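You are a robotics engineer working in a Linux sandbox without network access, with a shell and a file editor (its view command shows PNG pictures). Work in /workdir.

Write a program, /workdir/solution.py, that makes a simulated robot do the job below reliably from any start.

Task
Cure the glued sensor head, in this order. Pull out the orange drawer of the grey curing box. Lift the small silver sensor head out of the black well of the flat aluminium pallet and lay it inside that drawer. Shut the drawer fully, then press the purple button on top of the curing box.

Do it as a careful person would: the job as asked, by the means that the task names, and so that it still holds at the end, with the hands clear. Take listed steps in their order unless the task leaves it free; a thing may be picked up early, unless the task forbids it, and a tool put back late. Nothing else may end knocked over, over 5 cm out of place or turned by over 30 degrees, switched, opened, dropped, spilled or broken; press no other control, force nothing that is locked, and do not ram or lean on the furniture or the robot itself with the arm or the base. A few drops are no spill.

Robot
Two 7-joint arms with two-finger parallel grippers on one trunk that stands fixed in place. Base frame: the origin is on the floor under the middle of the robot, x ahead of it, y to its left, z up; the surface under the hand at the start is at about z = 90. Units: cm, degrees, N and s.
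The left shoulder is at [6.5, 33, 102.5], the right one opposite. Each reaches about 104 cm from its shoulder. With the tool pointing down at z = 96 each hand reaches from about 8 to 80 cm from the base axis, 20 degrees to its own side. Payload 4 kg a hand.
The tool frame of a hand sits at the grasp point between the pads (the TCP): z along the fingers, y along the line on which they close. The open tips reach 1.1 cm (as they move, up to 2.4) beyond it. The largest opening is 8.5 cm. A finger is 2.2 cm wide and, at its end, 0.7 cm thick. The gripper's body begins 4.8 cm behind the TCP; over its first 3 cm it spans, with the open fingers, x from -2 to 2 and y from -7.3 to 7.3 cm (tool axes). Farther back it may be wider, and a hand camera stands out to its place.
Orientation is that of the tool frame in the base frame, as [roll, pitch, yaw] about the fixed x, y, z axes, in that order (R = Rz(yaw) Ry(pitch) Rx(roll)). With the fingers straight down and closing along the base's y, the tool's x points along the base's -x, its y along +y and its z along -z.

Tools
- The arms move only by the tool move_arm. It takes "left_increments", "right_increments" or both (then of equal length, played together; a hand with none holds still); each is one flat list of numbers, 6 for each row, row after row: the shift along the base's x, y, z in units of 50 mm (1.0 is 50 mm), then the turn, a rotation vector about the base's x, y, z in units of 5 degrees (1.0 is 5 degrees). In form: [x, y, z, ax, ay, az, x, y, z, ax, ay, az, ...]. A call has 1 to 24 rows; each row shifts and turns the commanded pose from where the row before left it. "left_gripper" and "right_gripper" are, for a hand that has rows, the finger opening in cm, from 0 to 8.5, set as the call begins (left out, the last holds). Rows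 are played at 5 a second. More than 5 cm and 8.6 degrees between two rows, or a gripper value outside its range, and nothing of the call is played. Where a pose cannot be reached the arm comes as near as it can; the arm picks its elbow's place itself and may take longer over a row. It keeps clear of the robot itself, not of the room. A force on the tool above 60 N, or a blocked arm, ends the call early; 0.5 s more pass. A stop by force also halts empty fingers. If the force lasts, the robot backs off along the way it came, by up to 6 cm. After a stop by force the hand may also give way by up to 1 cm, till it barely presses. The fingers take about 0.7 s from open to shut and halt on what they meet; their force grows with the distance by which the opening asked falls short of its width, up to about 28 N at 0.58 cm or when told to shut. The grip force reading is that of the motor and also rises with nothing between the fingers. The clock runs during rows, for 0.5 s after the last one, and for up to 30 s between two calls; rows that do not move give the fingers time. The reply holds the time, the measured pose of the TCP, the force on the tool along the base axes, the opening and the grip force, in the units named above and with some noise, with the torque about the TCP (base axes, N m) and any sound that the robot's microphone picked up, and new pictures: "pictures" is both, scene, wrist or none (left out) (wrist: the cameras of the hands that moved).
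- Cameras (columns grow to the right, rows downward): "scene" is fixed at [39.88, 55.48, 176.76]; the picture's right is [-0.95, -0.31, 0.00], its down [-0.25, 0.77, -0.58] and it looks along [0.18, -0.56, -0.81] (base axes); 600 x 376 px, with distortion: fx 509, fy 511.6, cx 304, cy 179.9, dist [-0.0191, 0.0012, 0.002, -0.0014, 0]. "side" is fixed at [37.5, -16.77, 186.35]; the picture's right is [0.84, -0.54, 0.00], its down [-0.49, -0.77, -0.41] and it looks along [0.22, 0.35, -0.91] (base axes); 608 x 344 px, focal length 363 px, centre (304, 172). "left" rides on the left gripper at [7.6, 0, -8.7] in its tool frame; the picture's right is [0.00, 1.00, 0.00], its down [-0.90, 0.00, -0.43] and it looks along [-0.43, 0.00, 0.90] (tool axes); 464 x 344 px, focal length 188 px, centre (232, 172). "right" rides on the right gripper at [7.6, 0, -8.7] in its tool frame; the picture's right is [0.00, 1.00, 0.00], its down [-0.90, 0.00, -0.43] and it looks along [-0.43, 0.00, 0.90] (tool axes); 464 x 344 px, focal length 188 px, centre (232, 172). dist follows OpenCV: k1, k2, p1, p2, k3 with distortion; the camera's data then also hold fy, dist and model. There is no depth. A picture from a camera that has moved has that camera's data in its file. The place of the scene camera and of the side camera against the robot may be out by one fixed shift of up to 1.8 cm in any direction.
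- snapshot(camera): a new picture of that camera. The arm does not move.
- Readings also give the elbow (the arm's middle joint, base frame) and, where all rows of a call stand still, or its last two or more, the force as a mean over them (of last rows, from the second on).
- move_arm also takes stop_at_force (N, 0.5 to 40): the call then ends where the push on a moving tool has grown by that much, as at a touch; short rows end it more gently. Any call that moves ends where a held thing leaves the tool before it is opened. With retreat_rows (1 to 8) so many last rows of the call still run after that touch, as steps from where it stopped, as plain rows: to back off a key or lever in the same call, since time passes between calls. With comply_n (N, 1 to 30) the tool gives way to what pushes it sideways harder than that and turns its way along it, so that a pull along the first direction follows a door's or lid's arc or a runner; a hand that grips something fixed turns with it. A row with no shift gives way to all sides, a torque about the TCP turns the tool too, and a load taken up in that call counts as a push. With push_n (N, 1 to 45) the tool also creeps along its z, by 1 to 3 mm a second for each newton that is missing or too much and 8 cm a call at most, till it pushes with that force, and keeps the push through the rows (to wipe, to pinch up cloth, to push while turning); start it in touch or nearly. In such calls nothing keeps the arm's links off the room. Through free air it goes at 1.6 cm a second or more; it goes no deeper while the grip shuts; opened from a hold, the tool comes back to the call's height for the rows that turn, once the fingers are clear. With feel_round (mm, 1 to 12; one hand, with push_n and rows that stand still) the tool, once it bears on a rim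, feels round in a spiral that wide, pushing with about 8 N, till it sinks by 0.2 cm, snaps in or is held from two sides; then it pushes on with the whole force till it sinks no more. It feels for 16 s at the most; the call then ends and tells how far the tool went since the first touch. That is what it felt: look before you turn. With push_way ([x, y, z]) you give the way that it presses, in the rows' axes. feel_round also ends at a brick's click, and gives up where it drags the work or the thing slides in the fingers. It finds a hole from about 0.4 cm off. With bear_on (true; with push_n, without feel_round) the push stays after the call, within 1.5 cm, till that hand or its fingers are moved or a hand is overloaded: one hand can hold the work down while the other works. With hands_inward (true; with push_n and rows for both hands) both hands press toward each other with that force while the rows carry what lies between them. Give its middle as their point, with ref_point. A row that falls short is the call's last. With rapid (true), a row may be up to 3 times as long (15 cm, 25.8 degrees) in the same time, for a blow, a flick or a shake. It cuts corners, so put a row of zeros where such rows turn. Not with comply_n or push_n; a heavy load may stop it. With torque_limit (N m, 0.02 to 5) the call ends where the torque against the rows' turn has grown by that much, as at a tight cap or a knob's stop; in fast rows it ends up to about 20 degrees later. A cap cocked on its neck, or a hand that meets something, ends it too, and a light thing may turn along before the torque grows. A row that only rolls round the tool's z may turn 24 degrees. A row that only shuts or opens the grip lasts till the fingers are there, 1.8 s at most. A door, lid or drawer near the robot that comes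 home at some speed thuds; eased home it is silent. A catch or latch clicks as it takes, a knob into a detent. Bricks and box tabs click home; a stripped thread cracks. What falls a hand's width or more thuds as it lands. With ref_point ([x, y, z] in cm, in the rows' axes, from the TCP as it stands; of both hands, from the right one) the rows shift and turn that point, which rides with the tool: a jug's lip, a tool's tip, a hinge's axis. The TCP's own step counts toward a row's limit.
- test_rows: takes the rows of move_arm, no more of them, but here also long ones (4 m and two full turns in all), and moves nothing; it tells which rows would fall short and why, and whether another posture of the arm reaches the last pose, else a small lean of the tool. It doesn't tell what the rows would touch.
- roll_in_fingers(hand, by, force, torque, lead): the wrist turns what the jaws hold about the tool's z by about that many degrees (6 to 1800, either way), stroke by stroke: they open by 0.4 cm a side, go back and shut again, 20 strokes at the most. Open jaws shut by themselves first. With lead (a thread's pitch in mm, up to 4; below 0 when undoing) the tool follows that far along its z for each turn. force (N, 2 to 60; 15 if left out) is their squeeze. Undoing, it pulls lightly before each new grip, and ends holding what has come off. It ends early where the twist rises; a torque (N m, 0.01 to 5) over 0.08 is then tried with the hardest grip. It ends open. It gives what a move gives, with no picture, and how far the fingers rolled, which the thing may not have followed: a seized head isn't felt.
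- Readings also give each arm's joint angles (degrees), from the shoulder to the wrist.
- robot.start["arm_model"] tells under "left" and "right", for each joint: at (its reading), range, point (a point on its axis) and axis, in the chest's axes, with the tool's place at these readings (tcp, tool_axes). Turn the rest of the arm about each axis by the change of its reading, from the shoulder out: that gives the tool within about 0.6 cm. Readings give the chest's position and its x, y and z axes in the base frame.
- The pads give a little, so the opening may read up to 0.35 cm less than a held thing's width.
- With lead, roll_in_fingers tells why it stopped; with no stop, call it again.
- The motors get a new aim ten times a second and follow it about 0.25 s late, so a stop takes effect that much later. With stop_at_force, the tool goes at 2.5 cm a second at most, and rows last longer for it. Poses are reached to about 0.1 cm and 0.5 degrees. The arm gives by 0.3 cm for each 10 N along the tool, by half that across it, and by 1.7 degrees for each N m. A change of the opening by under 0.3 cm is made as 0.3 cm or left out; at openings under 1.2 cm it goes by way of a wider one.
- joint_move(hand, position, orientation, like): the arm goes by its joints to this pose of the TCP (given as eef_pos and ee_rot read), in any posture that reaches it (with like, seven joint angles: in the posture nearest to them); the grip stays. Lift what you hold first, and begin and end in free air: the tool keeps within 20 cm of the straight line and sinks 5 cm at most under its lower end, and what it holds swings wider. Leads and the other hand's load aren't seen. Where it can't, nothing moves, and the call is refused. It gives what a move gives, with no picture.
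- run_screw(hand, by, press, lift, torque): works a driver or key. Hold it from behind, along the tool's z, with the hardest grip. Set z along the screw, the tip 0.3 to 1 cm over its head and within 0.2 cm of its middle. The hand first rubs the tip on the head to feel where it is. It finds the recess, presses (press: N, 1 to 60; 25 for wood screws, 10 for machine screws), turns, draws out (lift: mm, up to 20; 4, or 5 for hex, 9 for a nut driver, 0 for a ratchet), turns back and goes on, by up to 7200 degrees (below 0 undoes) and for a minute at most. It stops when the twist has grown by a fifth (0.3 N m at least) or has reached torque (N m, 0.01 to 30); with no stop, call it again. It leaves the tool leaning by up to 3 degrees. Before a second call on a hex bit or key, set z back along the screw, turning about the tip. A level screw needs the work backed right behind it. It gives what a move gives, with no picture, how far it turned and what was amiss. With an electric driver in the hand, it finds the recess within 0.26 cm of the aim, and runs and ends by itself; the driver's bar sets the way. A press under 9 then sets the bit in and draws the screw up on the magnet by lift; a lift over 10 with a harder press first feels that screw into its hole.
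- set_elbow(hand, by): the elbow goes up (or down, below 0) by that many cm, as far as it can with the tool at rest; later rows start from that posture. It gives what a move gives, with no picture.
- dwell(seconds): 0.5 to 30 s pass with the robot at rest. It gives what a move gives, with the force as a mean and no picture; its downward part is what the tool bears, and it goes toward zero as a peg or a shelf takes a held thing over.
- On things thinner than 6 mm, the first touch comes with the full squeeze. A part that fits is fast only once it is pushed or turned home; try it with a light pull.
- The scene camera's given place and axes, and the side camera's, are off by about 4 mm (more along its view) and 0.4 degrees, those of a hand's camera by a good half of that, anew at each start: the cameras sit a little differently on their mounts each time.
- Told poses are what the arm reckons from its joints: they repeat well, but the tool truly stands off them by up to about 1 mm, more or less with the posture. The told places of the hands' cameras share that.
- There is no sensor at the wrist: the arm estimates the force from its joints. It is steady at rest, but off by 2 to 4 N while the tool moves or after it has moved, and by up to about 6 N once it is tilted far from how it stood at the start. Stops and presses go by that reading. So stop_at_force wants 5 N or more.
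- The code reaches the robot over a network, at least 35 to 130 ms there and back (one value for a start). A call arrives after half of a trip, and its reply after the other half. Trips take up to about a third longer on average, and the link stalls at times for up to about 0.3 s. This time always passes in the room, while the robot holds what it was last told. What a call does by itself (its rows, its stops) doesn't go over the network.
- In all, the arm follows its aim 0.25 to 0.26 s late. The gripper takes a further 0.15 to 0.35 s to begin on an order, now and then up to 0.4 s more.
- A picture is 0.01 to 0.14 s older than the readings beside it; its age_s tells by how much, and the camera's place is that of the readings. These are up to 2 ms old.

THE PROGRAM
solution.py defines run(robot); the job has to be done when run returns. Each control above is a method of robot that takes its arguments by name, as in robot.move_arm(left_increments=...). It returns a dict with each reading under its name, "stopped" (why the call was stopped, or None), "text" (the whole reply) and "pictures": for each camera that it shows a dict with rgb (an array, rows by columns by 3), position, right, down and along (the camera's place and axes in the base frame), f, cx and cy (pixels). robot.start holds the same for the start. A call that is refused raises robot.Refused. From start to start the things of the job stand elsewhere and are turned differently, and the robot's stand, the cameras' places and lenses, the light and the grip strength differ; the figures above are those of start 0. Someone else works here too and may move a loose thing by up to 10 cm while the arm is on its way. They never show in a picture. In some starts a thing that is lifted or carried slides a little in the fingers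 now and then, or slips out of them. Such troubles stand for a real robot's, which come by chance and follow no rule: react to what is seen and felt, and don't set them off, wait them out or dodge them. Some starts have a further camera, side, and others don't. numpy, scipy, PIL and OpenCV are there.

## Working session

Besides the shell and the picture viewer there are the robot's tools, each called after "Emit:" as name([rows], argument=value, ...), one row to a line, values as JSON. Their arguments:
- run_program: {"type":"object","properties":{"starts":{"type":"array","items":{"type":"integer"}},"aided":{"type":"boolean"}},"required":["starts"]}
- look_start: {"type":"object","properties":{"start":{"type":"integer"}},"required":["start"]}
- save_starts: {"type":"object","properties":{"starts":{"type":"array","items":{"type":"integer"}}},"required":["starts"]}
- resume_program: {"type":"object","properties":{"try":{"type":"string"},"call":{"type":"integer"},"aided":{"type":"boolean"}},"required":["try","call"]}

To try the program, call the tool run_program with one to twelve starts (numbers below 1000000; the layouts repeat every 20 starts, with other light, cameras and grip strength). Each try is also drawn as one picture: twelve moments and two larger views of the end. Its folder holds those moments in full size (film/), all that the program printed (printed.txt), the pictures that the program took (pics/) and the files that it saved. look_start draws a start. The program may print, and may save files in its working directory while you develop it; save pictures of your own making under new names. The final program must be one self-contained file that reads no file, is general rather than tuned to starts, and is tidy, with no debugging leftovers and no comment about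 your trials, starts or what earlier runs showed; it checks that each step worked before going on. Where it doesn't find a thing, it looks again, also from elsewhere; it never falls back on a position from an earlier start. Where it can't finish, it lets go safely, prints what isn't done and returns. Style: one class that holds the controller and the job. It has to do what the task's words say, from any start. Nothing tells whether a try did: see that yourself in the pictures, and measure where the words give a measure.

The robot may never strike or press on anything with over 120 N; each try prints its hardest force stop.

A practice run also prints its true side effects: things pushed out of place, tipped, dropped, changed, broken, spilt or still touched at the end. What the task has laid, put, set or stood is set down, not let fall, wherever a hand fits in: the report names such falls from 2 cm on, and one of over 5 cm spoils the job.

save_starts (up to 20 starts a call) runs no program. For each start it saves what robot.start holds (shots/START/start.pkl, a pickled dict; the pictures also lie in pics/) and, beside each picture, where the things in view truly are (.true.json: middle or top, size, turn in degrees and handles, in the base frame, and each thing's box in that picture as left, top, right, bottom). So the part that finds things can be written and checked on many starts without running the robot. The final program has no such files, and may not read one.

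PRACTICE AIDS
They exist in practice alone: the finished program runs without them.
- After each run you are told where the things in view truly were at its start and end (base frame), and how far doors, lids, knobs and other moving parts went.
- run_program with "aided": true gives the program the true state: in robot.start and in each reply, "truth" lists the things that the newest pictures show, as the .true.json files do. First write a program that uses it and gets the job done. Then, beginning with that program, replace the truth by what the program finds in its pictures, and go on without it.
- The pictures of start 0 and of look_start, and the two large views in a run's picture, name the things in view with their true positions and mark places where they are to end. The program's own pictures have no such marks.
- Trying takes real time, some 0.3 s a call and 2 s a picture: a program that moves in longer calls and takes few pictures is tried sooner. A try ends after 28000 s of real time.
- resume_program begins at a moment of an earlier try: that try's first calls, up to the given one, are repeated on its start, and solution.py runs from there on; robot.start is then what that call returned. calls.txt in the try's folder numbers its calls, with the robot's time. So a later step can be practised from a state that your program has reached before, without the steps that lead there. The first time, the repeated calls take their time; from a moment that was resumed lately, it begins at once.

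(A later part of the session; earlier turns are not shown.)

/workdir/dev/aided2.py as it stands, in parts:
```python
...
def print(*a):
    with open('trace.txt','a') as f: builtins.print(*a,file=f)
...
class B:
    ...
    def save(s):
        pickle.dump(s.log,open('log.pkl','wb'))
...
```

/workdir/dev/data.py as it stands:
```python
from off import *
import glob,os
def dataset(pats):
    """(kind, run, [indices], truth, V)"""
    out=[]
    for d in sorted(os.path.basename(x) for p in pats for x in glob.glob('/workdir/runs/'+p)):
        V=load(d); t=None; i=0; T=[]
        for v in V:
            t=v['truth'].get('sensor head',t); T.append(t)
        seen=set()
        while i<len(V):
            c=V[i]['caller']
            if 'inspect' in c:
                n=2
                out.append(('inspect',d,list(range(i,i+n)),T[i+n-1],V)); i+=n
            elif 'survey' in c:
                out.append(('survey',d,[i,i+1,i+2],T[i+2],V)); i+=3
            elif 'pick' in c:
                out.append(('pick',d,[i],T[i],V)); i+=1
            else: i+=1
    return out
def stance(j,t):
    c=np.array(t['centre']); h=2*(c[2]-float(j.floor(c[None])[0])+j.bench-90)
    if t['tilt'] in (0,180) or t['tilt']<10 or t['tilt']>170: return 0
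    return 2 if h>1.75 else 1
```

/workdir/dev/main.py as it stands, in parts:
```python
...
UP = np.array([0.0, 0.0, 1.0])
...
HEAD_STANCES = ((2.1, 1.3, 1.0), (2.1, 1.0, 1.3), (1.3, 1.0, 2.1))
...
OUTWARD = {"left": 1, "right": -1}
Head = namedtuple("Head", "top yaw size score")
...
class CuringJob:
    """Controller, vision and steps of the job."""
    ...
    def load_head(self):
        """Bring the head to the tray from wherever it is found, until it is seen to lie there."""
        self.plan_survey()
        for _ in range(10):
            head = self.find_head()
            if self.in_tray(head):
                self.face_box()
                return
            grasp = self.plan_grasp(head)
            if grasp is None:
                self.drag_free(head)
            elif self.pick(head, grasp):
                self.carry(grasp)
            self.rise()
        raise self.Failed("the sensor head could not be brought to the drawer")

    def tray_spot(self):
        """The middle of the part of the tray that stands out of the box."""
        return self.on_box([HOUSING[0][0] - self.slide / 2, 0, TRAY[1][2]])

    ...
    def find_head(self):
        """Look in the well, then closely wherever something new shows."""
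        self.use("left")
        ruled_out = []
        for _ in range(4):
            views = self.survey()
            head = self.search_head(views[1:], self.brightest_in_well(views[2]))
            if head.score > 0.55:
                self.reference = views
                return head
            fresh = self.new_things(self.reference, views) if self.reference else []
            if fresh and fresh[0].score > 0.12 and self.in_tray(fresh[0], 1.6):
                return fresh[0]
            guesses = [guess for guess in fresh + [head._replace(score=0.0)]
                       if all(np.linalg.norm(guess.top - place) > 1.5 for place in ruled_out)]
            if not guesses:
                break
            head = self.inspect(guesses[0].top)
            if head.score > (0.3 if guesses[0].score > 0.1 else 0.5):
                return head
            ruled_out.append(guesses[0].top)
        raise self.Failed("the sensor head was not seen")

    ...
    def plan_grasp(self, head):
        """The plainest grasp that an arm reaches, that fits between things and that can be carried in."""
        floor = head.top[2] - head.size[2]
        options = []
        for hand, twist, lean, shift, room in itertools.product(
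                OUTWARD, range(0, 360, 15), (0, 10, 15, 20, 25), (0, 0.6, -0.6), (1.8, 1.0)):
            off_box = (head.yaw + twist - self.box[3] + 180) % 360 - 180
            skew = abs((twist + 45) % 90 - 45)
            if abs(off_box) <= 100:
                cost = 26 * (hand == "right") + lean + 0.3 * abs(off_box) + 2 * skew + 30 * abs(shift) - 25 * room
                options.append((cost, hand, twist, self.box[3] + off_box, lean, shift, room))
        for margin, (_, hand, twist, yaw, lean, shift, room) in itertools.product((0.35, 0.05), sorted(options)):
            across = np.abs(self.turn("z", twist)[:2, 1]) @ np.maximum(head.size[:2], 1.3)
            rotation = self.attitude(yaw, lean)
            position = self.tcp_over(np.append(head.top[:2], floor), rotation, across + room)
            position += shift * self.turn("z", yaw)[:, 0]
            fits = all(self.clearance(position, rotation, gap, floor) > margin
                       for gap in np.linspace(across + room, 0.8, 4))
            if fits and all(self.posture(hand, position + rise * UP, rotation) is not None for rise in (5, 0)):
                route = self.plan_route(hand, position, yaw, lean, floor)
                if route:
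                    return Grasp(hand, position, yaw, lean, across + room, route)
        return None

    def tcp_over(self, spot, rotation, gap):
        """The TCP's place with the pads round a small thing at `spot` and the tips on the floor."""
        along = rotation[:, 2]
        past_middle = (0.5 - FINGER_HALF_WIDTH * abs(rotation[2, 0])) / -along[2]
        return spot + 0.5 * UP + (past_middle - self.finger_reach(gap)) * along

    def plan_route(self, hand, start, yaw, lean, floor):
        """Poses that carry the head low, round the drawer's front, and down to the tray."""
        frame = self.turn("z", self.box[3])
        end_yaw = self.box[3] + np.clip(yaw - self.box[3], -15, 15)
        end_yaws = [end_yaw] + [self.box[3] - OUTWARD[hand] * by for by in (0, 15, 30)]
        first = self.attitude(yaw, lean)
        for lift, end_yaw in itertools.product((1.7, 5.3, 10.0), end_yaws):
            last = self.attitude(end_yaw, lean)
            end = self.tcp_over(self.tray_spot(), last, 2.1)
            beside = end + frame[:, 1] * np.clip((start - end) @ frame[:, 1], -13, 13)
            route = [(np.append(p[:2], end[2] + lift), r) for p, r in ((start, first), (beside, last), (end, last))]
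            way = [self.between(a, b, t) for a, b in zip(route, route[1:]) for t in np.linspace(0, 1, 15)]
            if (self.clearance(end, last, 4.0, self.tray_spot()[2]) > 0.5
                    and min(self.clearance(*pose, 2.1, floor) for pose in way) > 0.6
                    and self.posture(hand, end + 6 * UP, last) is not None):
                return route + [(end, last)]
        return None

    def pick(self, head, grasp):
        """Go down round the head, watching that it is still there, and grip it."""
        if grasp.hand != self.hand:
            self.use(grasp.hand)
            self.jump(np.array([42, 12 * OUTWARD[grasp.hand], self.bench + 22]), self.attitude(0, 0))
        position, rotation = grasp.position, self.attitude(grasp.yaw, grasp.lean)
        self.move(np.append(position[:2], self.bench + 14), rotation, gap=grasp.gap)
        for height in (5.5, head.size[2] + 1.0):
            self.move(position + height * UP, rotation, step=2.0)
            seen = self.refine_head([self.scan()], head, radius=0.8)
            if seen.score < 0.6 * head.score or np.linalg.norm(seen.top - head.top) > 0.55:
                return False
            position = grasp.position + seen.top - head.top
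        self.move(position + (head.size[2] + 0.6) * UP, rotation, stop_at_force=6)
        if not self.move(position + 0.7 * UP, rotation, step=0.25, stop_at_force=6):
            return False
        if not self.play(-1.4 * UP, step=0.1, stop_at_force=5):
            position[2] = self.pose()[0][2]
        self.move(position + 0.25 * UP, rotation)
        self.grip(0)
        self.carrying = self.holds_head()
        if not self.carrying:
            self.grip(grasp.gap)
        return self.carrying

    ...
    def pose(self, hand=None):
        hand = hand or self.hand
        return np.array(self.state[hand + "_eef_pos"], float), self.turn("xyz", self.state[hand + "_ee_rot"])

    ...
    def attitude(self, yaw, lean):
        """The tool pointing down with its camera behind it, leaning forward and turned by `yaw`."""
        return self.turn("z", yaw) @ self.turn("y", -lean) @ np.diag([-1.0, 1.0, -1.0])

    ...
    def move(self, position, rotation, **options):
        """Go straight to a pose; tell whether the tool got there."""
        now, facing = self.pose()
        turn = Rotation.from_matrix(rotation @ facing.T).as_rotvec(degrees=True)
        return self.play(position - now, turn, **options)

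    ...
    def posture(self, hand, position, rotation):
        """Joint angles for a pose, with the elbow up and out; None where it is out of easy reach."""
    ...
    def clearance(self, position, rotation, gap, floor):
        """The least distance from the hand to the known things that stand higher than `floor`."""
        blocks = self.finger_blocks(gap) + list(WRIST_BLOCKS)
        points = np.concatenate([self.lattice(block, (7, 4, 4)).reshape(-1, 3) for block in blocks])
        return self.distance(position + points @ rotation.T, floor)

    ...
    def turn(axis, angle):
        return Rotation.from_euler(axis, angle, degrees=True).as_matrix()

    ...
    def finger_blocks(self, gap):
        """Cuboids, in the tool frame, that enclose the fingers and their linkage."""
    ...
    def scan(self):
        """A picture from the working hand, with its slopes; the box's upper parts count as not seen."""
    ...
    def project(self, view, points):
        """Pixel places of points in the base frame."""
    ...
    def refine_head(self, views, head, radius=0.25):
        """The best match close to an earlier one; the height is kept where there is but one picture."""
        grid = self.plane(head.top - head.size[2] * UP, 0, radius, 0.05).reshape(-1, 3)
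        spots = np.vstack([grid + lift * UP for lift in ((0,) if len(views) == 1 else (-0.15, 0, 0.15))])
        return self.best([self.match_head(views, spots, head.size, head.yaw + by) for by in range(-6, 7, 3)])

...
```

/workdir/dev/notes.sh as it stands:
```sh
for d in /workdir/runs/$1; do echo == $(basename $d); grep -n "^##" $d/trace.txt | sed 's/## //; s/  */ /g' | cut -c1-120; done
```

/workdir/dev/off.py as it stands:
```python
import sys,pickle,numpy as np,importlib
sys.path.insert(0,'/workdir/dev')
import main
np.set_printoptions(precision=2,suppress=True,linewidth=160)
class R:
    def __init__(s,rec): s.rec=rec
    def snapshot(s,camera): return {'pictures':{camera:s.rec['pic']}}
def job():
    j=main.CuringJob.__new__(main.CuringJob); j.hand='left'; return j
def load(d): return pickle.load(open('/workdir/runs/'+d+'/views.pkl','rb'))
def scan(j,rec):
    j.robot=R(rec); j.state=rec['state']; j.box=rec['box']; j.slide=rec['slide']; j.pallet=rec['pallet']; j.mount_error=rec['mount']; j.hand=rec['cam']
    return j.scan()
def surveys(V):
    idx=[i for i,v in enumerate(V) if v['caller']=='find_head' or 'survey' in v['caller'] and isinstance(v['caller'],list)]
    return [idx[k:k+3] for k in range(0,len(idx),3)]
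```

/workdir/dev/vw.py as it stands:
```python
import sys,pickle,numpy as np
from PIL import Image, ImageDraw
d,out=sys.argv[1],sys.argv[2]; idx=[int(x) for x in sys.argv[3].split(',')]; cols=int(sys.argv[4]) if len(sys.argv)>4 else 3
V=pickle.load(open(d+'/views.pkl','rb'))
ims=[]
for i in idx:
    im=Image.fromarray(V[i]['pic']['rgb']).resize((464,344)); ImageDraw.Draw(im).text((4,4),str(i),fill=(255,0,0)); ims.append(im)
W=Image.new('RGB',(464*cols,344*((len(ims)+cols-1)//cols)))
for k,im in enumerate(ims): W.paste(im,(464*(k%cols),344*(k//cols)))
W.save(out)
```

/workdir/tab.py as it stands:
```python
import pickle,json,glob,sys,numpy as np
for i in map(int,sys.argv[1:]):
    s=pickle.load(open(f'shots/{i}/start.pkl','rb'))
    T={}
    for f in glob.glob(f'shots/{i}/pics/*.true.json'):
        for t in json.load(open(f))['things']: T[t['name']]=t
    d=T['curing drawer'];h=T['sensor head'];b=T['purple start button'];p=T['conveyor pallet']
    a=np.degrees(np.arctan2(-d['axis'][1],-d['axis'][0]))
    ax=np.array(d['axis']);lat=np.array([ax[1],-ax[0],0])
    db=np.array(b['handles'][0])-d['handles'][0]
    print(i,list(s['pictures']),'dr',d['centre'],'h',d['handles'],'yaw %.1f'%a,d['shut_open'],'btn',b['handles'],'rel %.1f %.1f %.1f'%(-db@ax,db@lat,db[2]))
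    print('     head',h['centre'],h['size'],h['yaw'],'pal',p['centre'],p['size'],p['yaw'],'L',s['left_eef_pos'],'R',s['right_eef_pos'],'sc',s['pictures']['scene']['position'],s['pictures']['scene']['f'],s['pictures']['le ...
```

Emit:
run_program(starts=[40,47,52,53], aided=true)

```text
start 40: the program ran to its end; ended at 283 s after 210 calls; force stops 0; side effects: sensor head was let fall 4 cm into its place; picture: runs/010_start40/film.png
truly, at the start (base frame, cm): curing drawer middle [71.0, 23.5, 92.7], slid to 0.0 (shut 0.0, open 11.5); sensor head middle [55.4, -2.0, 92.1], turned -90.0 degrees; purple start button middle [72.0, 19.0, 101.5], slid to -0.0 (shut 0.0, open 0.3); conveyor pallet middle [55.4, -2.0, 91.2], turned -90.0 degrees
truly, at the end (base frame, cm): curing drawer middle [59.5, 23.5, 92.7], slid to 11.5 (shut 0.0, open 11.5); sensor head middle [62.5, 16.8, 90.6], turned -1.0 degrees; curing drawer tray top [61.0, 23.5, 92.1], turned -90.0 degrees; purple start button middle [72.0, 19.0, 101.5], slid to -0.0 (shut 0.0, open 0.3); cure time dial middle [72.0, 28.0, 101.9], turned to 0.0 degrees (shut 0.0, open 110.0); main switch middle [60.7, 43.5, 95.4], turned to 90.0 degrees (shut 0.0, open 90.0); red emergency stop button middle [54.8, 44.5, 96.5], slid to 0.0 (shut 0.0, open 0.6); conveyor pallet middle [55.4, -2.0, 91.2], turned -90.0 degrees; conveyor switch middle [60.7, 49.5, 95.4], turned to 0.0 degrees (shut 0.0, open 70.0); lid middle [83.4, 39.0, 94.5], turned -91.0 degrees; sample jar middle [83.4, 39.0, 92.4], turned -91.0 degrees; bench scale middle [80.0, -3.0, 90.9], turned -90.0 degrees; bench scale tare button middle [71.4, -8.5, 91.9], slid to -0.0 (shut 0.0, open 0.2); blue reset button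 middle [55.3, 52.5, 95.0], slid to -0.0 (shut 0.0, open 0.3); transfer switch middle [60.7, 55.5, 95.4], turned to 0.0 degrees (shut 0.0, open 70.0); top right drawer middle [42.7, 13.2, 74.8], slid to 0.0 (shut 0.0, open 36.0)
truly, parts that move: curing drawer slides from 0 (shut) to 115 (open) mm: 0 at the start, 0 to 115 on the way, 115 at the end; purple start button slides from 0 (shut) to 3 (open) mm: -0 at the start, -0 to -0 on the way, -0 at the end; cure time dial turns from 0 (shut) to 110 (open) degrees: 0 at the start, 0 to 0 on the way, 0 at the end; red emergency stop button slides from 0 (shut) to 6 (open) mm: 0 at the start, 0 to 0 on the way, 0 at the end; main switch turns from 0 (shut) to 90 (open) degrees: 90 at the start, 90 to 90 on the way, 90 at the end; conveyor switch turns from 0 (shut) to 70 (open) degrees: 0 at the start, 0 to 0 on the way, 0 at the end; blue reset button slides from 0 (shut) to 3 (open) mm: -0 at the start, -0 to -0 on the way, -0 at the end; transfer switch turns from 0 (shut) to 70 (open) degrees: 0 at the start, 0 to 0 on the way, 0 at the end
Stopped: the fingers cannot get at the sensor head. Not done: lay the sensor head in the drawer; shut the drawer; press the purple button.

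start 47: the program ran to its end; ended at 706 s after 540 calls; force stops 0; side effects: none; picture: runs/010_start47/film.png
truly, at the start (base frame, cm): curing drawer middle [66.0, 23.5, 92.7], slid to 0.0 (shut 0.0, open 11.5); sensor head middle [54.2, -2.0, 92.1], turned -90.0 degrees; purple start button middle [67.0, 19.0, 101.5], slid to -0.0 (shut 0.0, open 0.3); conveyor pallet middle [54.2, -2.0, 91.2], turned -90.0 degrees; red emergency stop button middle [49.8, 44.5, 96.5], slid to 0.0 (shut 0.0, open 0.6); bench scale tare button middle [66.4, -8.5, 91.9], slid to -0.0 (shut 0.0, open 0.2); main switch middle [55.7, 43.5, 95.4], turned to 90.0 degrees (shut 0.0, open 90.0)
truly, at the end (base frame, cm): curing drawer middle [54.6, 23.5, 92.7], slid to 11.41 (shut 0.0, open 11.5); sensor head middle [56.3, 18.5, 93.0], turned -90.0 degrees; curing drawer tray top [56.1, 23.5, 92.1], turned -90.0 degrees; purple start button middle [67.0, 19.0, 101.5], slid to -0.0 (shut 0.0, open 0.3); cure time dial middle [67.0, 28.0, 101.9], turned to 0.0 degrees (shut 0.0, open 110.0); main switch middle [55.7, 43.5, 95.4], turned to 90.0 degrees (shut 0.0, open 90.0); red emergency stop button middle [49.8, 44.5, 96.5], slid to 0.0 (shut 0.0, open 0.6); conveyor pallet middle [54.2, -2.0, 91.2], turned -90.0 degrees; conveyor switch middle [55.7, 49.5, 95.4], turned to 0.0 degrees (shut 0.0, open 70.0); lid middle [82.2, 39.0, 94.5], turned -91.0 degrees; blue reset button middle [50.3, 52.5, 95.0], slid to -0.0 (shut 0.0, open 0.3); sample jar middle [82.2, 39.0, 92.4], turned -91.0 degrees; bench scale middle [75.0, -3.0, 90.9], turned -90.0 degrees; bench scale tare button middle [66.4, -8.5, 91.9], slid to -0.0 (shut 0.0, open 0.2); curing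 box cord middle [87.4, 16.4, 90.9]; transfer switch middle [55.7, 55.5, 95.4], turned to 0.0 degrees (shut 0.0, open 70.0)
truly, parts that move: curing drawer slides from 0 (shut) to 115 (open) mm: 0 at the start, 0 to 115 on the way, 114.1 at the end; purple start button slides from 0 (shut) to 3 (open) mm: -0 at the start, -0 to -0 on the way, -0 at the end; red emergency stop button slides from 0 (shut) to 6 (open) mm: 0 at the start, 0 to 0 on the way, 0 at the end; bench scale tare button slides from 0 (shut) to 2 (open) mm: -0 at the start, -0 to -0 on the way, -0 at the end; main switch turns from 0 (shut) to 90 (open) degrees: 90 at the start, 90 to 90 on the way, 90 at the end; cure time dial turns from 0 (shut) to 110 (open) degrees: 0 at the start, 0 to 0 on the way, 0 at the end; conveyor switch turns from 0 (shut) to 70 (open) degrees: 0 at the start, 0 to 0 on the way, 0 at the end; blue reset button slides from 0 (shut) to 3 (open) mm: -0 at the start, -0 to -0 on the way, -0 at the end
Stopped: no pick. Not done: lay the sensor head in the drawer; shut the drawer; press the purple button.

start 52: the program ran to its end; ended at 658 s after 504 calls; force stops 0; side effects: none; picture: runs/010_start52/film.png
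truly, at the start (base frame, cm): curing drawer middle [71.0, 23.5, 92.7], slid to 0.0 (shut 0.0, open 11.5); sensor head middle [58.8, -2.0, 92.1], turned -90.0 degrees; purple start button middle [72.0, 19.0, 101.5], slid to -0.0 (shut 0.0, open 0.3); conveyor pallet middle [58.8, -2.0, 91.2], turned -90.0 degrees; red emergency stop button middle [54.8, 44.5, 96.5], slid to 0.0 (shut 0.0, open 0.6)
truly, at the end (base frame, cm): curing drawer middle [71.0, 23.5, 92.7], slid to 0.0 (shut 0.0, open 11.5); purple start button middle [72.0, 19.0, 101.5], slid to -0.0 (shut 0.0, open 0.3); cure time dial middle [72.0, 28.0, 101.9], turned to 0.0 degrees (shut 0.0, open 110.0); red emergency stop button middle [54.8, 44.5, 96.5], slid to 0.0 (shut 0.0, open 0.6); main switch middle [60.7, 43.5, 95.4], turned to 90.0 degrees (shut 0.0, open 90.0); conveyor switch middle [60.7, 49.5, 95.4], turned to 0.0 degrees (shut 0.0, open 70.0); conveyor pallet middle [58.8, -2.0, 91.2], turned -90.0 degrees; blue reset button middle [55.3, 52.5, 95.0], slid to -0.0 (shut 0.0, open 0.3); transfer switch middle [60.7, 55.5, 95.4], turned to 0.0 degrees (shut 0.0, open 70.0); black camera button middle [55.3, 57.5, 95.0], slid to -0.0 (shut 0.0, open 0.3); top right drawer middle [42.8, 13.2, 74.8], slid to 0.0 (shut 0.0, open 36.0); lid middle [86.8, 39.0, 94.5], turned -91.0 degrees; bench scale tare button middle [71.4, -8.5, 91.9], slid to -0.0 (shut 0.0, open 0.2); sample jar middle [86.8, 39.0, 92.4], turned -91.0 degrees; glue dose dial middle [60.7, 61.5, 95.4], turned to 55.0 degrees (shut 0.0, open 110.0); bench scale middle [80.0, -3.0, 90.9], turned -90.0 degrees
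truly, parts that move: curing drawer slides from 0 (shut) to 115 (open) mm: 0 at the start, 0 to 115 on the way, 0 at the end; purple start button slides from 0 (shut) to 3 (open) mm: -0 at the start, -0 to 3 on the way, -0 at the end; red emergency stop button slides from 0 (shut) to 6 (open) mm: 0 at the start, 0 to 0 on the way, 0 at the end; cure time dial turns from 0 (shut) to 110 (open) degrees: 0 at the start, 0 to 0 on the way, 0 at the end; main switch turns from 0 (shut) to 90 (open) degrees: 90 at the start, 90 to 90 on the way, 90 at the end; conveyor switch turns from 0 (shut) to 70 (open) degrees: 0 at the start, 0 to 0 on the way, 0 at the end; blue reset button slides from 0 (shut) to 3 (open) mm: -0 at the start, -0 to -0 on the way, -0 at the end; transfer switch turns from 0 (shut) to 70 (open) degrees: 0 at the start, 0 to 0 on the way, 0 at the end
Done: the sensor head is in the shut drawer and the cure was started.

start 53: the program ran to its end; ended at 571 s after 456 calls; force stops 0; side effects: none; picture: runs/010_start53/film.png
truly, at the start (base frame, cm): curing drawer middle [66.0, 13.5, 92.7], slid to 0.0 (shut 0.0, open 11.5); sensor head middle [52.6, -12.0, 92.1], turned -90.0 degrees; purple start button middle [67.0, 9.0, 101.5], slid to -0.0 (shut 0.0, open 0.3); conveyor pallet middle [52.6, -12.0, 91.2], turned -90.0 degrees; red emergency stop button middle [49.8, 34.5, 96.5], slid to 0.0 (shut 0.0, open 0.6); main switch middle [55.7, 33.5, 95.4], turned to 90.0 degrees (shut 0.0, open 90.0); cure time dial middle [67.0, 18.0, 101.9], turned to 0.0 degrees (shut 0.0, open 110.0); blue reset button middle [50.3, 42.5, 95.0], slid to -0.0 (shut 0.0, open 0.3); conveyor switch middle [55.7, 39.5, 95.4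], turned to 0.0 degrees (shut 0.0, open 70.0)
truly, at the end (base frame, cm): curing drawer middle [66.0, 13.5, 92.7], slid to 0.0 (shut 0.0, open 11.5); sensor head middle [67.6, 13.4, 92.7], turned 6.0 degrees; purple start button middle [67.0, 9.0, 101.5], slid to -0.0 (shut 0.0, open 0.3); cure time dial middle [67.0, 18.0, 101.9], turned to 0.0 degrees (shut 0.0, open 110.0); red emergency stop button middle [49.8, 34.5, 96.5], slid to 0.0 (shut 0.0, open 0.6); main switch middle [55.7, 33.5, 95.4], turned to 90.0 degrees (shut 0.0, open 90.0); conveyor switch middle [55.7, 39.5, 95.4], turned to 0.0 degrees (shut 0.0, open 70.0); conveyor pallet middle [52.6, -12.0, 91.2], turned -90.0 degrees; blue reset button middle [50.3, 42.5, 95.0], slid to -0.0 (shut 0.0, open 0.3); transfer switch middle [55.7, 45.5, 95.4], turned to 0.0 degrees (shut 0.0, open 70.0); top right drawer middle [37.7, 3.2, 74.8], slid to 0.0 (shut 0.0, open 36.0); lid middle [80.6, 29.0, 94.5], turned -91.0 degrees; sample jar middle [80.6, 29.0, 92.4], turned -91.0 degrees; bench scale tare button middle [66.4, -18.5, 91.9], slid to -0.0 (shut 0.0, open 0.2); glue dose dial middle [55.7, 51.5, 95.4], turned to 55.0 degrees (shut 0.0, open 110.0); bench scale middle [75.0, -13.0, 90.9], turned -90.0 degrees
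truly, parts that move: curing drawer slides from 0 (shut) to 115 (open) mm: 0 at the start, 0 to 115 on the way, 0 at the end; purple start button slides from 0 (shut) to 3 (open) mm: -0 at the start, -0 to 3 on the way, -0 at the end; red emergency stop button slides from 0 (shut) to 6 (open) mm: 0 at the start, 0 to 0 on the way, 0 at the end; main switch turns from 0 (shut) to 90 (open) degrees: 90 at the start, 90 to 90 on the way, 90 at the end; cure time dial turns from 0 (shut) to 110 (open) degrees: 0 at the start, 0 to 0 on the way, 0 at the end; blue reset button slides from 0 (shut) to 3 (open) mm: -0 at the start, -0 to -0 on the way, -0 at the end; conveyor switch turns from 0 (shut) to 70 (open) degrees: 0 at the start, 0 to 0 on the way, 0 at the end; transfer switch turns from 0 (shut) to 70 (open) degrees: 0 at the start, 0 to 0 on the way, 0 at the end
Done: the sensor head is in the shut drawer and the cure was started.
```

```bash
cd /workdir && sh dev/notes.sh '010*'
```

```text
== 010_start40
39:ok err 0.1 87 F 0.80 true [-7.8, -25.5, 92.1] -90.0 0 ('l', -3, 0, 3.9)
75:ok err 0.3 84 F 0.67 true [-5.2, -19.9, 92.6] -91.0 36 ('l', 84, 25, 2.3)
125:ok err 0.3 171 F 0.61 true [-1.4, -14.2, 90.5] 174.0 180 ('l', 81, 10, 3.9)
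174:ok err 0.3 162 S 0.49 true [-3.3, -14.5, 90.6] 163.0 90 ('l', 87, 0, 4.2)
224:ok err 0.2 93 S 0.62 true [-2.7, -8.9, 90.6] 94.0 90 ('l', 78, 15, 3.6)
274:ok err 0.2 -6 S 0.68 true [-0.7, -7.2, 90.6] -4.0 90 None
282:dragged
312:ok err 0.0 -6 S 0.60 true [-0.7, -7.1, 90.6] 0.0 90 None
318:dragged
348:ok err 0.2 -3 S 0.56 true [-0.7, -6.7, 90.6] -1.0 90 None
== 010_start47
39:ok err 0.3 90 F 0.80 true [-4.1, -25.2, 92.1] -90.0 0 ('l', 0, 0, 3.9)
88:ok err 0.2 96 F 0.58 true [-2.7, -13.9, 90.5] 97.0 180 ('l', 96, 0, 3.1)
137:ok err 0.2 0 F 0.47 true [-3.1, -17.8, 91.7] 2.0 180 ('l', 90, 0, 3.9)
173:ok err 0.2 90 F 0.84 true [-3.9, -20.8, 92.1] -88.0 180 ('l', 90, 0, 3.1)
222:ok err 0.3 0 F 0.60 true [-3.1, -18.8, 92.9] -180.0 180 ('l', 0, 0, 3.1)
258:ok err 0.3 0 F 0.82 true [-3.3, -20.6, 92.1] -179.0 180 ('l', 90, 0, 3.9)
308:ok err 0.1 102 F 0.60 true [-1.6, -7.5, 90.5] -73.0 0 ('l', 72, 25, 3.2)
323:PICK FAILED
353:ok err 0.1 108 F 0.56 true [-1.5, -7.0, 90.5] -73.0 0 ('l', 78, 25, 3.2)
402:ok err 0.2 141 S 0.46 true [-2.9, -16.9, 91.8] 138.0 90 ('l', 81, 0, 4.3)
451:ok err 0.2 84 U 0.42 true [-3.5, -17.2, 92.2] -96.0 90 ('l', 84, 0, 3.1)
488:in tray [-2.9 -4.3 93. ] 0.23 true ([-2.8, -4.1, 92.6], -72.0, 0)
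502:ok err 0.2 108 S 0.57 true [-2.8, -4.1, 92.6] -72.0 0 None
508:dragged
525:in tray [-2.9 -4.3 93. ] 0.23 true ([-2.8, -4.1, 92.6], -72.0, 0)
539:ok err 0.2 105 F 0.60 true [-2.8, -4.1, 92.6] -72.0 0 None
547:dragged
564:in tray [-3.1 -0.9 93. ] 0.23 true ([-2.9, -0.8, 92.6], -72.0, 0)
578:ok err 0.3 111 F 0.54 true [-2.9, -0.8, 92.6] -72.0 0 ('l', 21, 0, 3.9)
628:ok err 0.2 90 F 0.65 true [-2.3, -5.8, 93.4] -89.0 0 ('l', 0, 0, 3.9)
664:ok err 0.2 90 F 0.78 true [-3.5, -22.2, 92.1] -89.0 0 ('l', 0, 0, 3.1)
713:in tray [-2.2 -4.9 93.5] 0.49 true ([-2.1, -4.7, 93.0], -90.0, 26)
727:ok err 0.2 96 S 0.46 true [-2.1, -4.7, 93.0] -90.0 26 None
735:dragged
764:in tray [-2. -4.9 93.4] 0.48 true ([-2.1, -4.7, 93.0], -90.0, 26)
778:ok err 0.3 93 F 0.46 true [-2.1, -4.7, 93.0] -90.0 26 None
786:dragged
815:in tray [-2.1 -4.9 93.5] 0.47 true ([-2.1, -4.7, 93.0], -90.0, 26)
829:ok err 0.2 93 S 0.51 true [-2.1, -4.7, 93.0] -90.0 26 None
837:dragged
866:in tray [-2.1 -4.9 93.5] 0.51 true ([-2.1, -4.7, 93.0], -90.0, 26)
880:ok err 0.3 84 S 0.46 true [-2.1, -4.7, 93.0] -90.0 26 None
888:dragged
905:in tray [-1.9 -4.4 93. ] 0.2 true ([-2.1, -4.7, 93.0], -90.0, 26)
919:ok err 0.3 102 F 0.47 true [-2.1, -4.7, 93.0] -90.0 26 None
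927:dragged
== 010_start52
39:ok err 0.0 90 F 0.80 true [-4.6, -25.5, 92.1] -90.0 0 ('l', 0, 0, 3.9)
48:PICK FAILED
65:ok err 0.1 81 F 0.81 true [-2.3, -23.6, 92.1] -98.0 0 ('l', -9, 0, 3.9)
115:ok err 0.1 99 F 0.64 true [-4.0, -9.6, 90.5] -79.0 0 ('l', 99, 0, 3.1)
121:PICK FAILED
151:ok err 0.1 102 F 0.69 true [-4.0, -9.6, 90.5] -79.0 0 ('l', 87, 10, 3.6)
200:ok err 0.1 3 F 0.67 true [-3.3, -18.0, 91.7] -178.0 0 ('l', 93, 0, 3.9)
250:ok err 0.1 93 F 0.69 true [-2.9, -9.6, 90.5] 90.0 0 ('l', 93, 25, 3.1)
300:ok err 0.1 6 F 0.63 true [-2.5, -7.1, 90.5] 3.0 0 ('l', 81, 25, 4.2)
336:ok err 0.1 90 F 0.84 true [-4.4, -22.7, 92.1] -89.0 0 ('l', 0, 0, 3.9)
386:ok err 0.1 84 F 0.68 true [-2.2, -8.5, 90.5] -94.0 0 ('l', 84, 25, 3.1)
435:ok err 0.1 3 F 0.64 true [-2.2, -12.8, 90.5] -173.0 180 ('l', 3, 10, 3.1)
472:in tray [-1.4 -3. 92.9] 0.24 true ([-1.6, -2.9, 92.6], -155.0, 0)
486:ok err 0.1 24 F 0.62 true [-1.6, -2.9, 92.6] -155.0 0 ('l', 24, 10, 3.1)
536:ok err 0.1 9 F 0.60 true [-2.5, -7.3, 90.5] -172.0 0 None
544:dragged
574:ok err 0.0 6 F 0.64 true [-2.6, -10.8, 90.5] -172.0 0 ('l', 6, 10, 3.1)
624:ok err 0.1 6 F 0.60 true [-1.7, -7.2, 90.5] -179.0 0 ('l', 81, 25, 3.4)
661:in tray [-1.3 -3.8 92.9] 0.18 true ([-0.5, -3.8, 92.6], 153.0, 180)
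675:ok err 0.1 153 F 0.61 true [-0.5, -3.8, 92.6] 153.0 180 ('l', -27, 20, 2.3)
711:ok err 0.1 168 F 0.82 true [-3.1, -21.8, 92.1] 176.0 180 ('l', 78, 0, 3.9)
761:ok err 0.1 90 F 0.59 true [-1.0, -7.2, 90.5] 93.0 180 ('l', 75, 20, 2.8)
== 010_start53
39:ok err 0.3 90 F 0.78 true [-5.8, -25.4, 92.1] -90.0 0 ('l', 0, 0, 3.9)
75:ok err 0.3 90 F 0.77 true [-5.3, -22.6, 92.1] -90.0 0 ('l', 0, 0, 3.9)
84:PICK FAILED
101:ok err 0.3 87 F 0.79 true [-8.9, -27.5, 92.1] -90.0 0 ('l', -3, 0, 3.9)
150:ok err 0.1 9 F 0.61 true [0.0, -13.7, 90.5] 9.0 180 ('l', 99, 10, 3.9)
200:ok err 0.1 66 S 0.68 true [-2.9, -8.4, 90.6] -108.0 90 ('l', 66, 15, 3.1)
250:ok err 0.0 0 S 0.67 true [-2.0, -10.1, 90.6] -180.0 90 ('l', 0, 10, 3.1)
300:ok err 0.1 3 S 0.76 true [-2.0, -7.3, 90.6] 180.0 90 ('l', 78, 25, 4.2)
336:ok err 0.2 153 S 0.76 true [-1.9, -22.0, 92.2] -28.0 90 ('l', 3, 0, 3.2)
385:ok err 0.0 0 S 0.54 true [-3.1, -16.7, 91.8] 0.0 90 ('l', 90, 0, 3.9)
421:ok err 0.1 87 S 0.79 true [-5.4, -22.8, 92.2] -93.0 90 ('l', -3, 0, 3.9)
470:ok err 0.1 90 S 0.56 true [-3.6, -17.7, 91.8] -90.0 90 ('l', 90, 0, 3.1)
520:ok err 0.0 0 S 0.62 true [-2.7, -9.4, 90.6] 180.0 90 ('l', 0, 10, 2.3)
570:ok err 0.0 3 S 0.65 true [-1.9, -8.5, 90.6] -180.0 90 ('l', 78, 25, 4.2)
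606:ok err 0.1 105 S 0.73 true [-4.1, -20.5, 92.2] 107.0 90 ('l', 90, 0, 3.6)
655:ok err 0.1 6 S 0.61 true [-2.1, -12.7, 90.6] 6.0 90 ('l', 6, 10, 3.1)
```

```bash
cd /workdir && f(){ sed -n "$2p" runs/$1/trace.txt | sed -e 's/ j \[[^]]*\]//' | cut -c1-120; echo; }; f 010_start40 274,283; f 010_start40 312,319; f 010_start47 502,509; f 010_start47 539,548; f 010_start47 727,736;  f 010_start47 308,324; f 010_start52 115,122; grep "look" runs/010_start52/trace.txt | tail -4
```

```text
## ok err 0.2 -6 S 0.68 true [-0.7, -7.2, 90.6] -4.0 90 None
  mv 235.5 l [62.3, 15.37, 103.8] [-180, 0, 180] F [-0.1, 1.4, 0.0] g 0.0  
  mv 236.8 l [62.27, 15.3, 97.63] [-180, 0, 180] F [-3.0, 0.2, 1.7] g 0.0  
  mv 238.7 l [62.23, 15.35, 94.37] [-180, 0, 180] F [-1.8, 0.6, 2.0] g 0.0  
  mv 241.6 l [62.23, 15.31, 93.53] [-180, 0, 180] F [0.6, 0.0, 0.1] g 0.0 STOP 
  mv 242.3 l [62.25, 15.31, 93.47] [-180, 0, 180] F [0.3, 0.0, -0.5] g 0.0  
  mv 245.4 l [62.16, 11.84, 93.38] [-180, 0, 180] F [0.5, 2.1, -0.1] g 0.0  
drag_free None (0.1s)
## dragged
  mv 246.7 l [62.19, 11.84, 97.44] [-180, 0, 180] F [-0.4, -0.3, -1.6] g 0.0  

## ok err 0.0 -6 S 0.60 true [-0.7, -7.1, 90.6] 0.0 90 None
  mv 263.9 l [62.49, 15.52, 103.83] [-180, 0, 180] F [-1.0, 1.7, 0.2] g 0.0  
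  mv 265.2 l [62.35, 15.61, 97.33] [-180, 0, 180] F [-1.5, 0.6, 1.7] g 0.0  
  mv 267.1 l [62.36, 15.53, 94.05] [-180, 0, 180] F [-1.2, -0.7, 1.5] g 0.0  
  mv 270.4 l [62.42, 15.44, 93.03] [-180, 0, 180] F [-0.8, 0.9, 5.0] g 0.0  
drag_free None (0.1s)
## dragged
  mv 271.6 l [62.44, 15.55, 96.65] [-180, 0, 180] F [-2.6, -0.7, -1.2] g 0.0  

## ok err 0.2 108 S 0.57 true [-2.8, -4.1, 92.6] -72.0 0 None
  mv 404.9 l [55.37, 18.94, 104.09] [180, 0, 179] F [-0.9, 0.2, 0.0] g 0.0  
  mv 406.1 l [55.33, 18.89, 100.01] [-180, 0, 179] F [1.0, -0.4, -1.1] g 0.0  
  mv 408.1 l [55.38, 18.93, 96.64] [-180, 0, 179] F [0.6, 0.7, -0.1] g 0.0  
  mv 411.4 l [55.34, 18.86, 95.48] [-180, 0, 179] F [-0.1, 1.0, 4.0] g 0.0  
drag_free None (0.0s)
## dragged
  mv 412.6 l [55.39, 18.88, 99.28] [-180, 0, 179] F [1.0, 0.6, 0.1] g 0.0  

## ok err 0.2 105 F 0.60 true [-2.8, -4.1, 92.6] -72.0 0 None
  mv 430.9 l [55.42, 18.94, 104.14] [-180, 0, 179] F [0.9, 1.0, 0.3] g 0.0  
  mv 432.1 l [55.45, 18.91, 99.74] [180, 0, 179] F [0.2, -0.1, -0.4] g 0.0  
  mv 434.0 l [55.39, 18.95, 96.52] [-180, 0, 179] F [1.4, 1.3, -0.4] g 0.0  
  mv 437.4 l [55.41, 18.96, 95.47] [-180, 0, 179] F [1.0, 0.7, 0.9] g 0.0 STOP 
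  mv 438.2 l [55.41, 18.95, 95.47] [-180, 0, 179] F [1.0, 0.7, 2.6] g 0.0  
  mv 441.1 l [55.38, 22.38, 95.48] [-180, 0, 179] F [0.6, -1.8, 2.6] g 0.0  
drag_free None (0.0s)
## dragged
  mv 442.3 l [55.41, 22.42, 99.34] [-180, 0, 179] F [-0.4, 0.7, -0.7] g 0.0  

## ok err 0.2 96 S 0.46 true [-2.1, -4.7, 93.0] -90.0 26 None
  mv 562.2 l [56.21, 18.15, 104.15] [180, 0, 179] F [0.1, -1.7, 0.0] g 0.0  
  mv 563.5 l [56.19, 18.31, 99.88] [-180, 0, 179] F [-0.4, -1.0, 0.3] g 0.0  
  mv 565.5 l [56.14, 18.22, 96.37] [-180, 0, 179] F [0.8, -0.7, -0.3] g 0.0  
  mv 567.5 l [56.18, 18.22, 96.19] [-180, 0, 179] F [0.2, -0.9, -0.3] g 0.0 STOP 
  mv 568.2 l [56.18, 18.22, 96.18] [-180, 0, 179] F [0.1, -0.6, 1.1] g 0.0  
  mv 571.2 l [56.15, 21.69, 96.09] [-180, 0, 179] F [-0.5, 0.6, 0.7] g 0.0  
drag_free None (0.0s)
## dragged
  mv 572.4 l [56.13, 21.69, 100.05] [-180, 0, 179] F [0.8, -0.6, -1.4] g 0.0  

## ok err 0.1 102 F 0.60 true [-1.6, -7.5, 90.5] -73.0 0 ('l', 72, 25, 3.2)
  mv 254.8 l [56.22, 14.02, 104.09] [180, 25, -108] F [0.2, 0.5, 0.6] g 3.16  
  mv 256.0 l [56.17, 14.0, 98.35] [180, 25, -108] F [0.5, 0.1, -0.6] g 3.16  
  look 48 left ([56.7, 15.7, 90.5], -73.0, 0)
refine_head Head(top=([56.72, 15.27, 91.29]), yaw=102, size=(2.1, 1.3, 1.0), score=(0.7664947350379896)) (0.0s)
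  mv 257.1 l [56.19, 13.81, 94.87] [180, 25, -108] F [-0.1, -0.2, 0.3] g 3.16  
  look 49 left ([56.7, 15.7, 90.5], -73.0, 0)
refine_head Head(top=([56.62, 15.17, 91.29]), yaw=108, size=(2.1, 1.3, 1.0), score=(0.6294807562688409)) (0.0s)
  mv 258.0 l [56.16, 13.6, 94.42] [180, 25, -108] F [-0.2, -0.1, -0.3] g 3.16  
  mv 259.5 l [56.17, 13.77, 93.6] [180, 25, -108] F [-0.5, 1.3, -0.1] g 3.16  
  mv 262.8 l [56.15, 13.72, 92.6] [180, 25, -108] F [-0.5, 0.8, 1.9] g 3.16 STOP 
  mv 263.6 l [56.15, 13.68, 92.81] [180, 25, -109] F [-0.6, 0.7, 1.1] g 3.16  
  mv 265.9 l [56.16, 13.66, 93.04] [180, 25, -108] F [-0.6, -0.2, 4.2] g 0.0  
  mv 268.1 l [56.12, 13.72, 92.83] [180, 25, -108] F [-0.7, 0.1, -0.1] g 3.2  
pick False (0.1s)
## PICK FAILED
  mv 269.3 l [56.12, 13.69, 96.85] [180, 25, -108] F [0.6, -0.3, -0.1] g 3.2  

## ok err 0.1 99 F 0.64 true [-4.0, -9.6, 90.5] -79.0 0 ('l', 99, 0, 3.1)
  mv 100.5 l [59.34, 13.91, 103.92] [180, 0, -81] F [2.3, -0.4, -0.7] g 3.15  
  mv 102.4 l [59.19, 13.97, 98.13] [-180, 0, -81] F [0.5, -0.4, 0.0] g 3.15  
  look 22 left ([59.4, 13.9, 90.5], -79.0, 0)
refine_head Head(top=([59.31, 14.68, 91.18]), yaw=96, size=(2.1, 1.3, 1.0), score=(0.3768252446901834)) (0.0s)
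pick False (0.1s)
## PICK FAILED
  mv 103.6 l [59.21, 13.92, 102.1] [-180, 0, -81] F [0.9, -0.4, 0.8] g 3.15  

  look 119 left ([61.4, 23.5, 92.6], 14.0, 180)
  look 120 left ([61.4, 23.5, 92.6], 14.0, 180)
  look 121 left ([72.8, 23.5, 92.6], 14.0, 180)
  look 122 left ([72.8, 23.5, 92.6], 14.0, 180)
```

```bash
cd /workdir/dev && cat > t_pick.py <<'E'
from data import *
import re
R=[]
for kind,d,idx,t,V in dataset(['010*']):
    if kind!='pick': continue
    j=job(); v=scan(j,V[idx[0]]); c=np.array(t['centre'])
    L=open('/workdir/runs/'+d+'/trace.txt').read().split('\n'); k=[i for i,l in enumerate(L) if l.startswith('  look %d '%idx[0])][0]
    f=[l for l in L[:k] if l.startswith(('find_head','search_head'))][-1]
    nums=[float(x) for x in re.findall(r'-?\d+\.?\d*',f.replace('int64',''))]
    h=main.Head(np.array(nums[:3]),nums[3],tuple(nums[4:7]),nums[7])
    s=j.refine_head([v],h,0.8)
    R.append((s.score/h.score,s.score,np.linalg.norm((s.top-c)[:2]),np.linalg.norm((h.top-c)[:2]),np.linalg.norm(s.top-h.top),idx[0],int(d[9:])))
R=np.array(R); print(len(R)); print(R[np.argsort(R[:,0])][:10]); ok=R[R[:,3]<.5]; print('err after/before',np.percentile(ok[:,2],[50,90,100]),np.percentile(ok[:,3],[50,90,100]))
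E
python t_pick.py; python vw.py ../runs/010_start52 /tmp/a.png 22,21 2
```

```text
97
[[  0.27   0.21   1.93   2.99   1.06  11.    52.  ]
 [  0.27   0.2    5.27   5.37   0.5   16.    53.  ]
 [  0.58   0.38   0.79   0.14   0.8   22.    52.  ]
 [  0.69   0.46   0.23   0.03   0.21  42.    53.  ]
 [  0.73   0.44   0.57   0.14   0.47 102.    52.  ]
 [  0.74   0.56   0.16   0.08   0.07  48.    53.  ]
 [  0.74   0.49   0.71   0.31   0.41  16.    40.  ]
 [  0.74   0.46   0.33   0.03   0.3   80.    53.  ]
 [  0.75   0.48   0.4    0.14   0.3   69.    52.  ]
 [  0.78   0.48   0.38   0.09   0.32  76.    52.  ]]
err after/before [0.19 0.4  0.79] [0.14 0.33 0.38]
```

View /tmp/a.png

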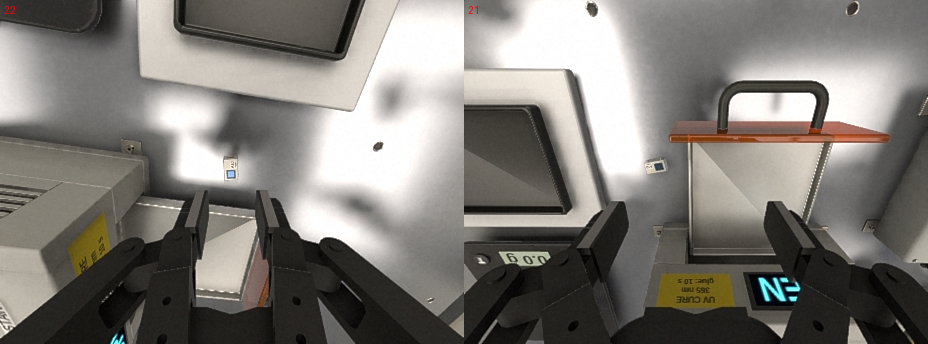

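```bash
cd /workdir && python - <<'E'
s=open('dev/main.py').read()
def rep(a,b):
    global s
    assert s.count(a)==1,(s.count(a),a)
    s=s.replace(a,b)
def between(a,b,new):
    global s
    i=s.index(a); k=s.index(b,i)
    s=s[:i]+new+s[k:]
between("            seen = self.refine_head([self.scan()], head, radius=0.8)","        self.move(position + (head.size[2] + 0.6) * UP",'''            if self.refine_head([self.scan()], head, radius=0.45).score < 0.45 * head.score:
                return False
''')
rep('''        position, rotation = grasp.position, self.attitude(grasp.yaw, grasp.lean)
''','''        position, rotation = grasp.position.copy(), self.attitude(grasp.yaw, grasp.lean)
''')
rep("(0, 10, 15, 20, 25), (0, 0.6, -0.6), (1.8, 1.0)):","(0, 10, 15, 20, 25, 30, 35), (0, 0.5, -0.5), (1.8, 1.0)):")
between("    def plan_route(self","    def pick(self",'''    def plan_route(self, hand, start, yaw, lean, floor):
        """Poses that carry the head low, round the drawer's front, and down to the tray."""
        left = self.turn("z", self.box[3])[:, 1]
        end_yaws = [np.clip(yaw - self.box[3], -15, 15)] + [-OUTWARD[hand] * by for by in (0, 15, 30)]
        first = self.attitude(yaw, lean)
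        for lift, end_yaw in itertools.product((1.7, 5.3, 10.0), end_yaws):
            last = self.attitude(self.box[3] + end_yaw, min(lean, 20))
            end = self.tcp_over(self.tray_spot(), last, 2.1)
            beside = end + left * np.clip((start - end) @ left, -13, 13)
            route = [(np.append(p[:2], end[2] + lift), r) for p, r in ((start, first), (beside, last), (end, last))]
            way = [self.between(a, b, t) for a, b in zip(route, route[1:]) for t in np.linspace(0, 1, 15)]
            if (self.clearance(end, last, 4.0, self.tray_spot()[2]) > 0.5
                    and all(self.clearance(*pose, 2.1, floor) > 0.6 for pose in way)
                    and self.posture(hand, end + 6 * UP, last) is not None):
                return route + [(end, last)]
        return None

''')
open('dev/main.py','w').write(s)
E
cd dev; cat > t_map.py <<'E'
from off import *
from multiprocessing import Pool
import time
st=pickle.load(open('/workdir/shots/0/start.pkl','rb'))
class Rb: start=st
def mk(H):
    j=main.CuringJob(Rb); j.hand='left'; j.box=np.array([*H,94.2,0.]); j.slide=11.5; j.pallet=np.array([H[0]-8,H[1]-25.5,90.]); return j
def one(a):
    H,x,y,yaw,k=a; j=mk(H); size=main.HEAD_STANCES[k]
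    g=j.plan_grasp(main.Head(np.array([H[0]+x,H[1]+y,90+size[2]]),yaw,size,1))
    return '   --   ' if g is None else '%s%4d/%2d '%(g.hand[0],g.yaw,g.lean)
if __name__=='__main__':
    xs=(-6,-5,-4,-3,-2,-1,0)
    for H in ((63.4,23.5),(68.4,13.5)):
        print(H,xs)
        for y,yaw in ((-6.8,0),(-7.3,0),(-7.3,90),(-8,45),(-9,90)):
            t=time.time()
            with Pool(2) as p: print(y,yaw,''.join(p.map(one,[(H,x,y,yaw,0) for x in xs])),'%.0fs'%(time.time()-t))
E
OMP_NUM_THREADS=1 python t_map.py; python ../tab.py 2>/dev/null | head -24 | cut -c1-150
```

```text
(63.4, 23.5) (-6, -5, -4, -3, -2, -1, 0)
-6.8 0    --   l  90/35 l  90/35    --      --      --      --    8s
-7.3 0    --   l  90/35 l  90/30 l  90/35 l  90/35 l  75/35 l  75/35  5s
-7.3 90    --   l  90/35 l  90/35 l  90/35 l  90/35 l  90/35 l  75/35  5s
-8 45 l  90/35 l  75/35 l  75/35 l  75/35 l  75/35 l  75/35 l  60/25  4s
-9 90 l  90/10 l  90/10 l  90/10 l  90/25 l  90/25 l  90/35 l  90/35  1s
(68.4, 13.5) (-6, -5, -4, -3, -2, -1, 0)
-6.8 0    --      --      --      --      --      --      --    12s
-7.3 0    --      --      --      --      --      --      --    13s
-7.3 90    --      --      --   l  75/20    --      --      --    13s
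-8 45 l  90/15 l  75/30    --   l  60/10 l  60/35 l  60/35 l  60/25  9s
-9 90 l  90/10 l  90/10 l  90/10 l  75/10 l  60/35 l  60/35 l  60/35  3s
```

```bash
cd /workdir/dev && python - <<'E'
from off import *
import cv2
from PIL import Image, ImageDraw
V=load('010_start52'); j=job(); v=scan(j,V[22]); p,R=j.pose('left'); gap=V[22]['state']['left_finger_gap']
ys=np.arange(-6,6,0.02); zs=np.arange(3,-4,-0.02)
G=np.stack(np.broadcast_arrays(1.1,ys[None,:],zs[:,None]),-1)
px=j.project(v,p+G@R.T).astype(np.float32)
im=cv2.remap(V[22]['pic']['rgb'],px,None,cv2.INTER_CUBIC); im=(255*(im/255.)**0.6).astype(np.uint8)
im=Image.fromarray(im).resize((1200,700)); d=ImageDraw.Draw(im)
for lo,hi in j.finger_blocks(gap)[:8]:
    x=sorted([(lo[1]+6)*100,(hi[1]+6)*100]); y=sorted([(3-lo[2])*100,(3-hi[2])*100]); d.rectangle([x[0],y[0],x[1],y[1]],outline=(255,0,0))
im.resize((840,490)).save('/tmp/a.png'); print(gap)
E
```

```text
3.15
```

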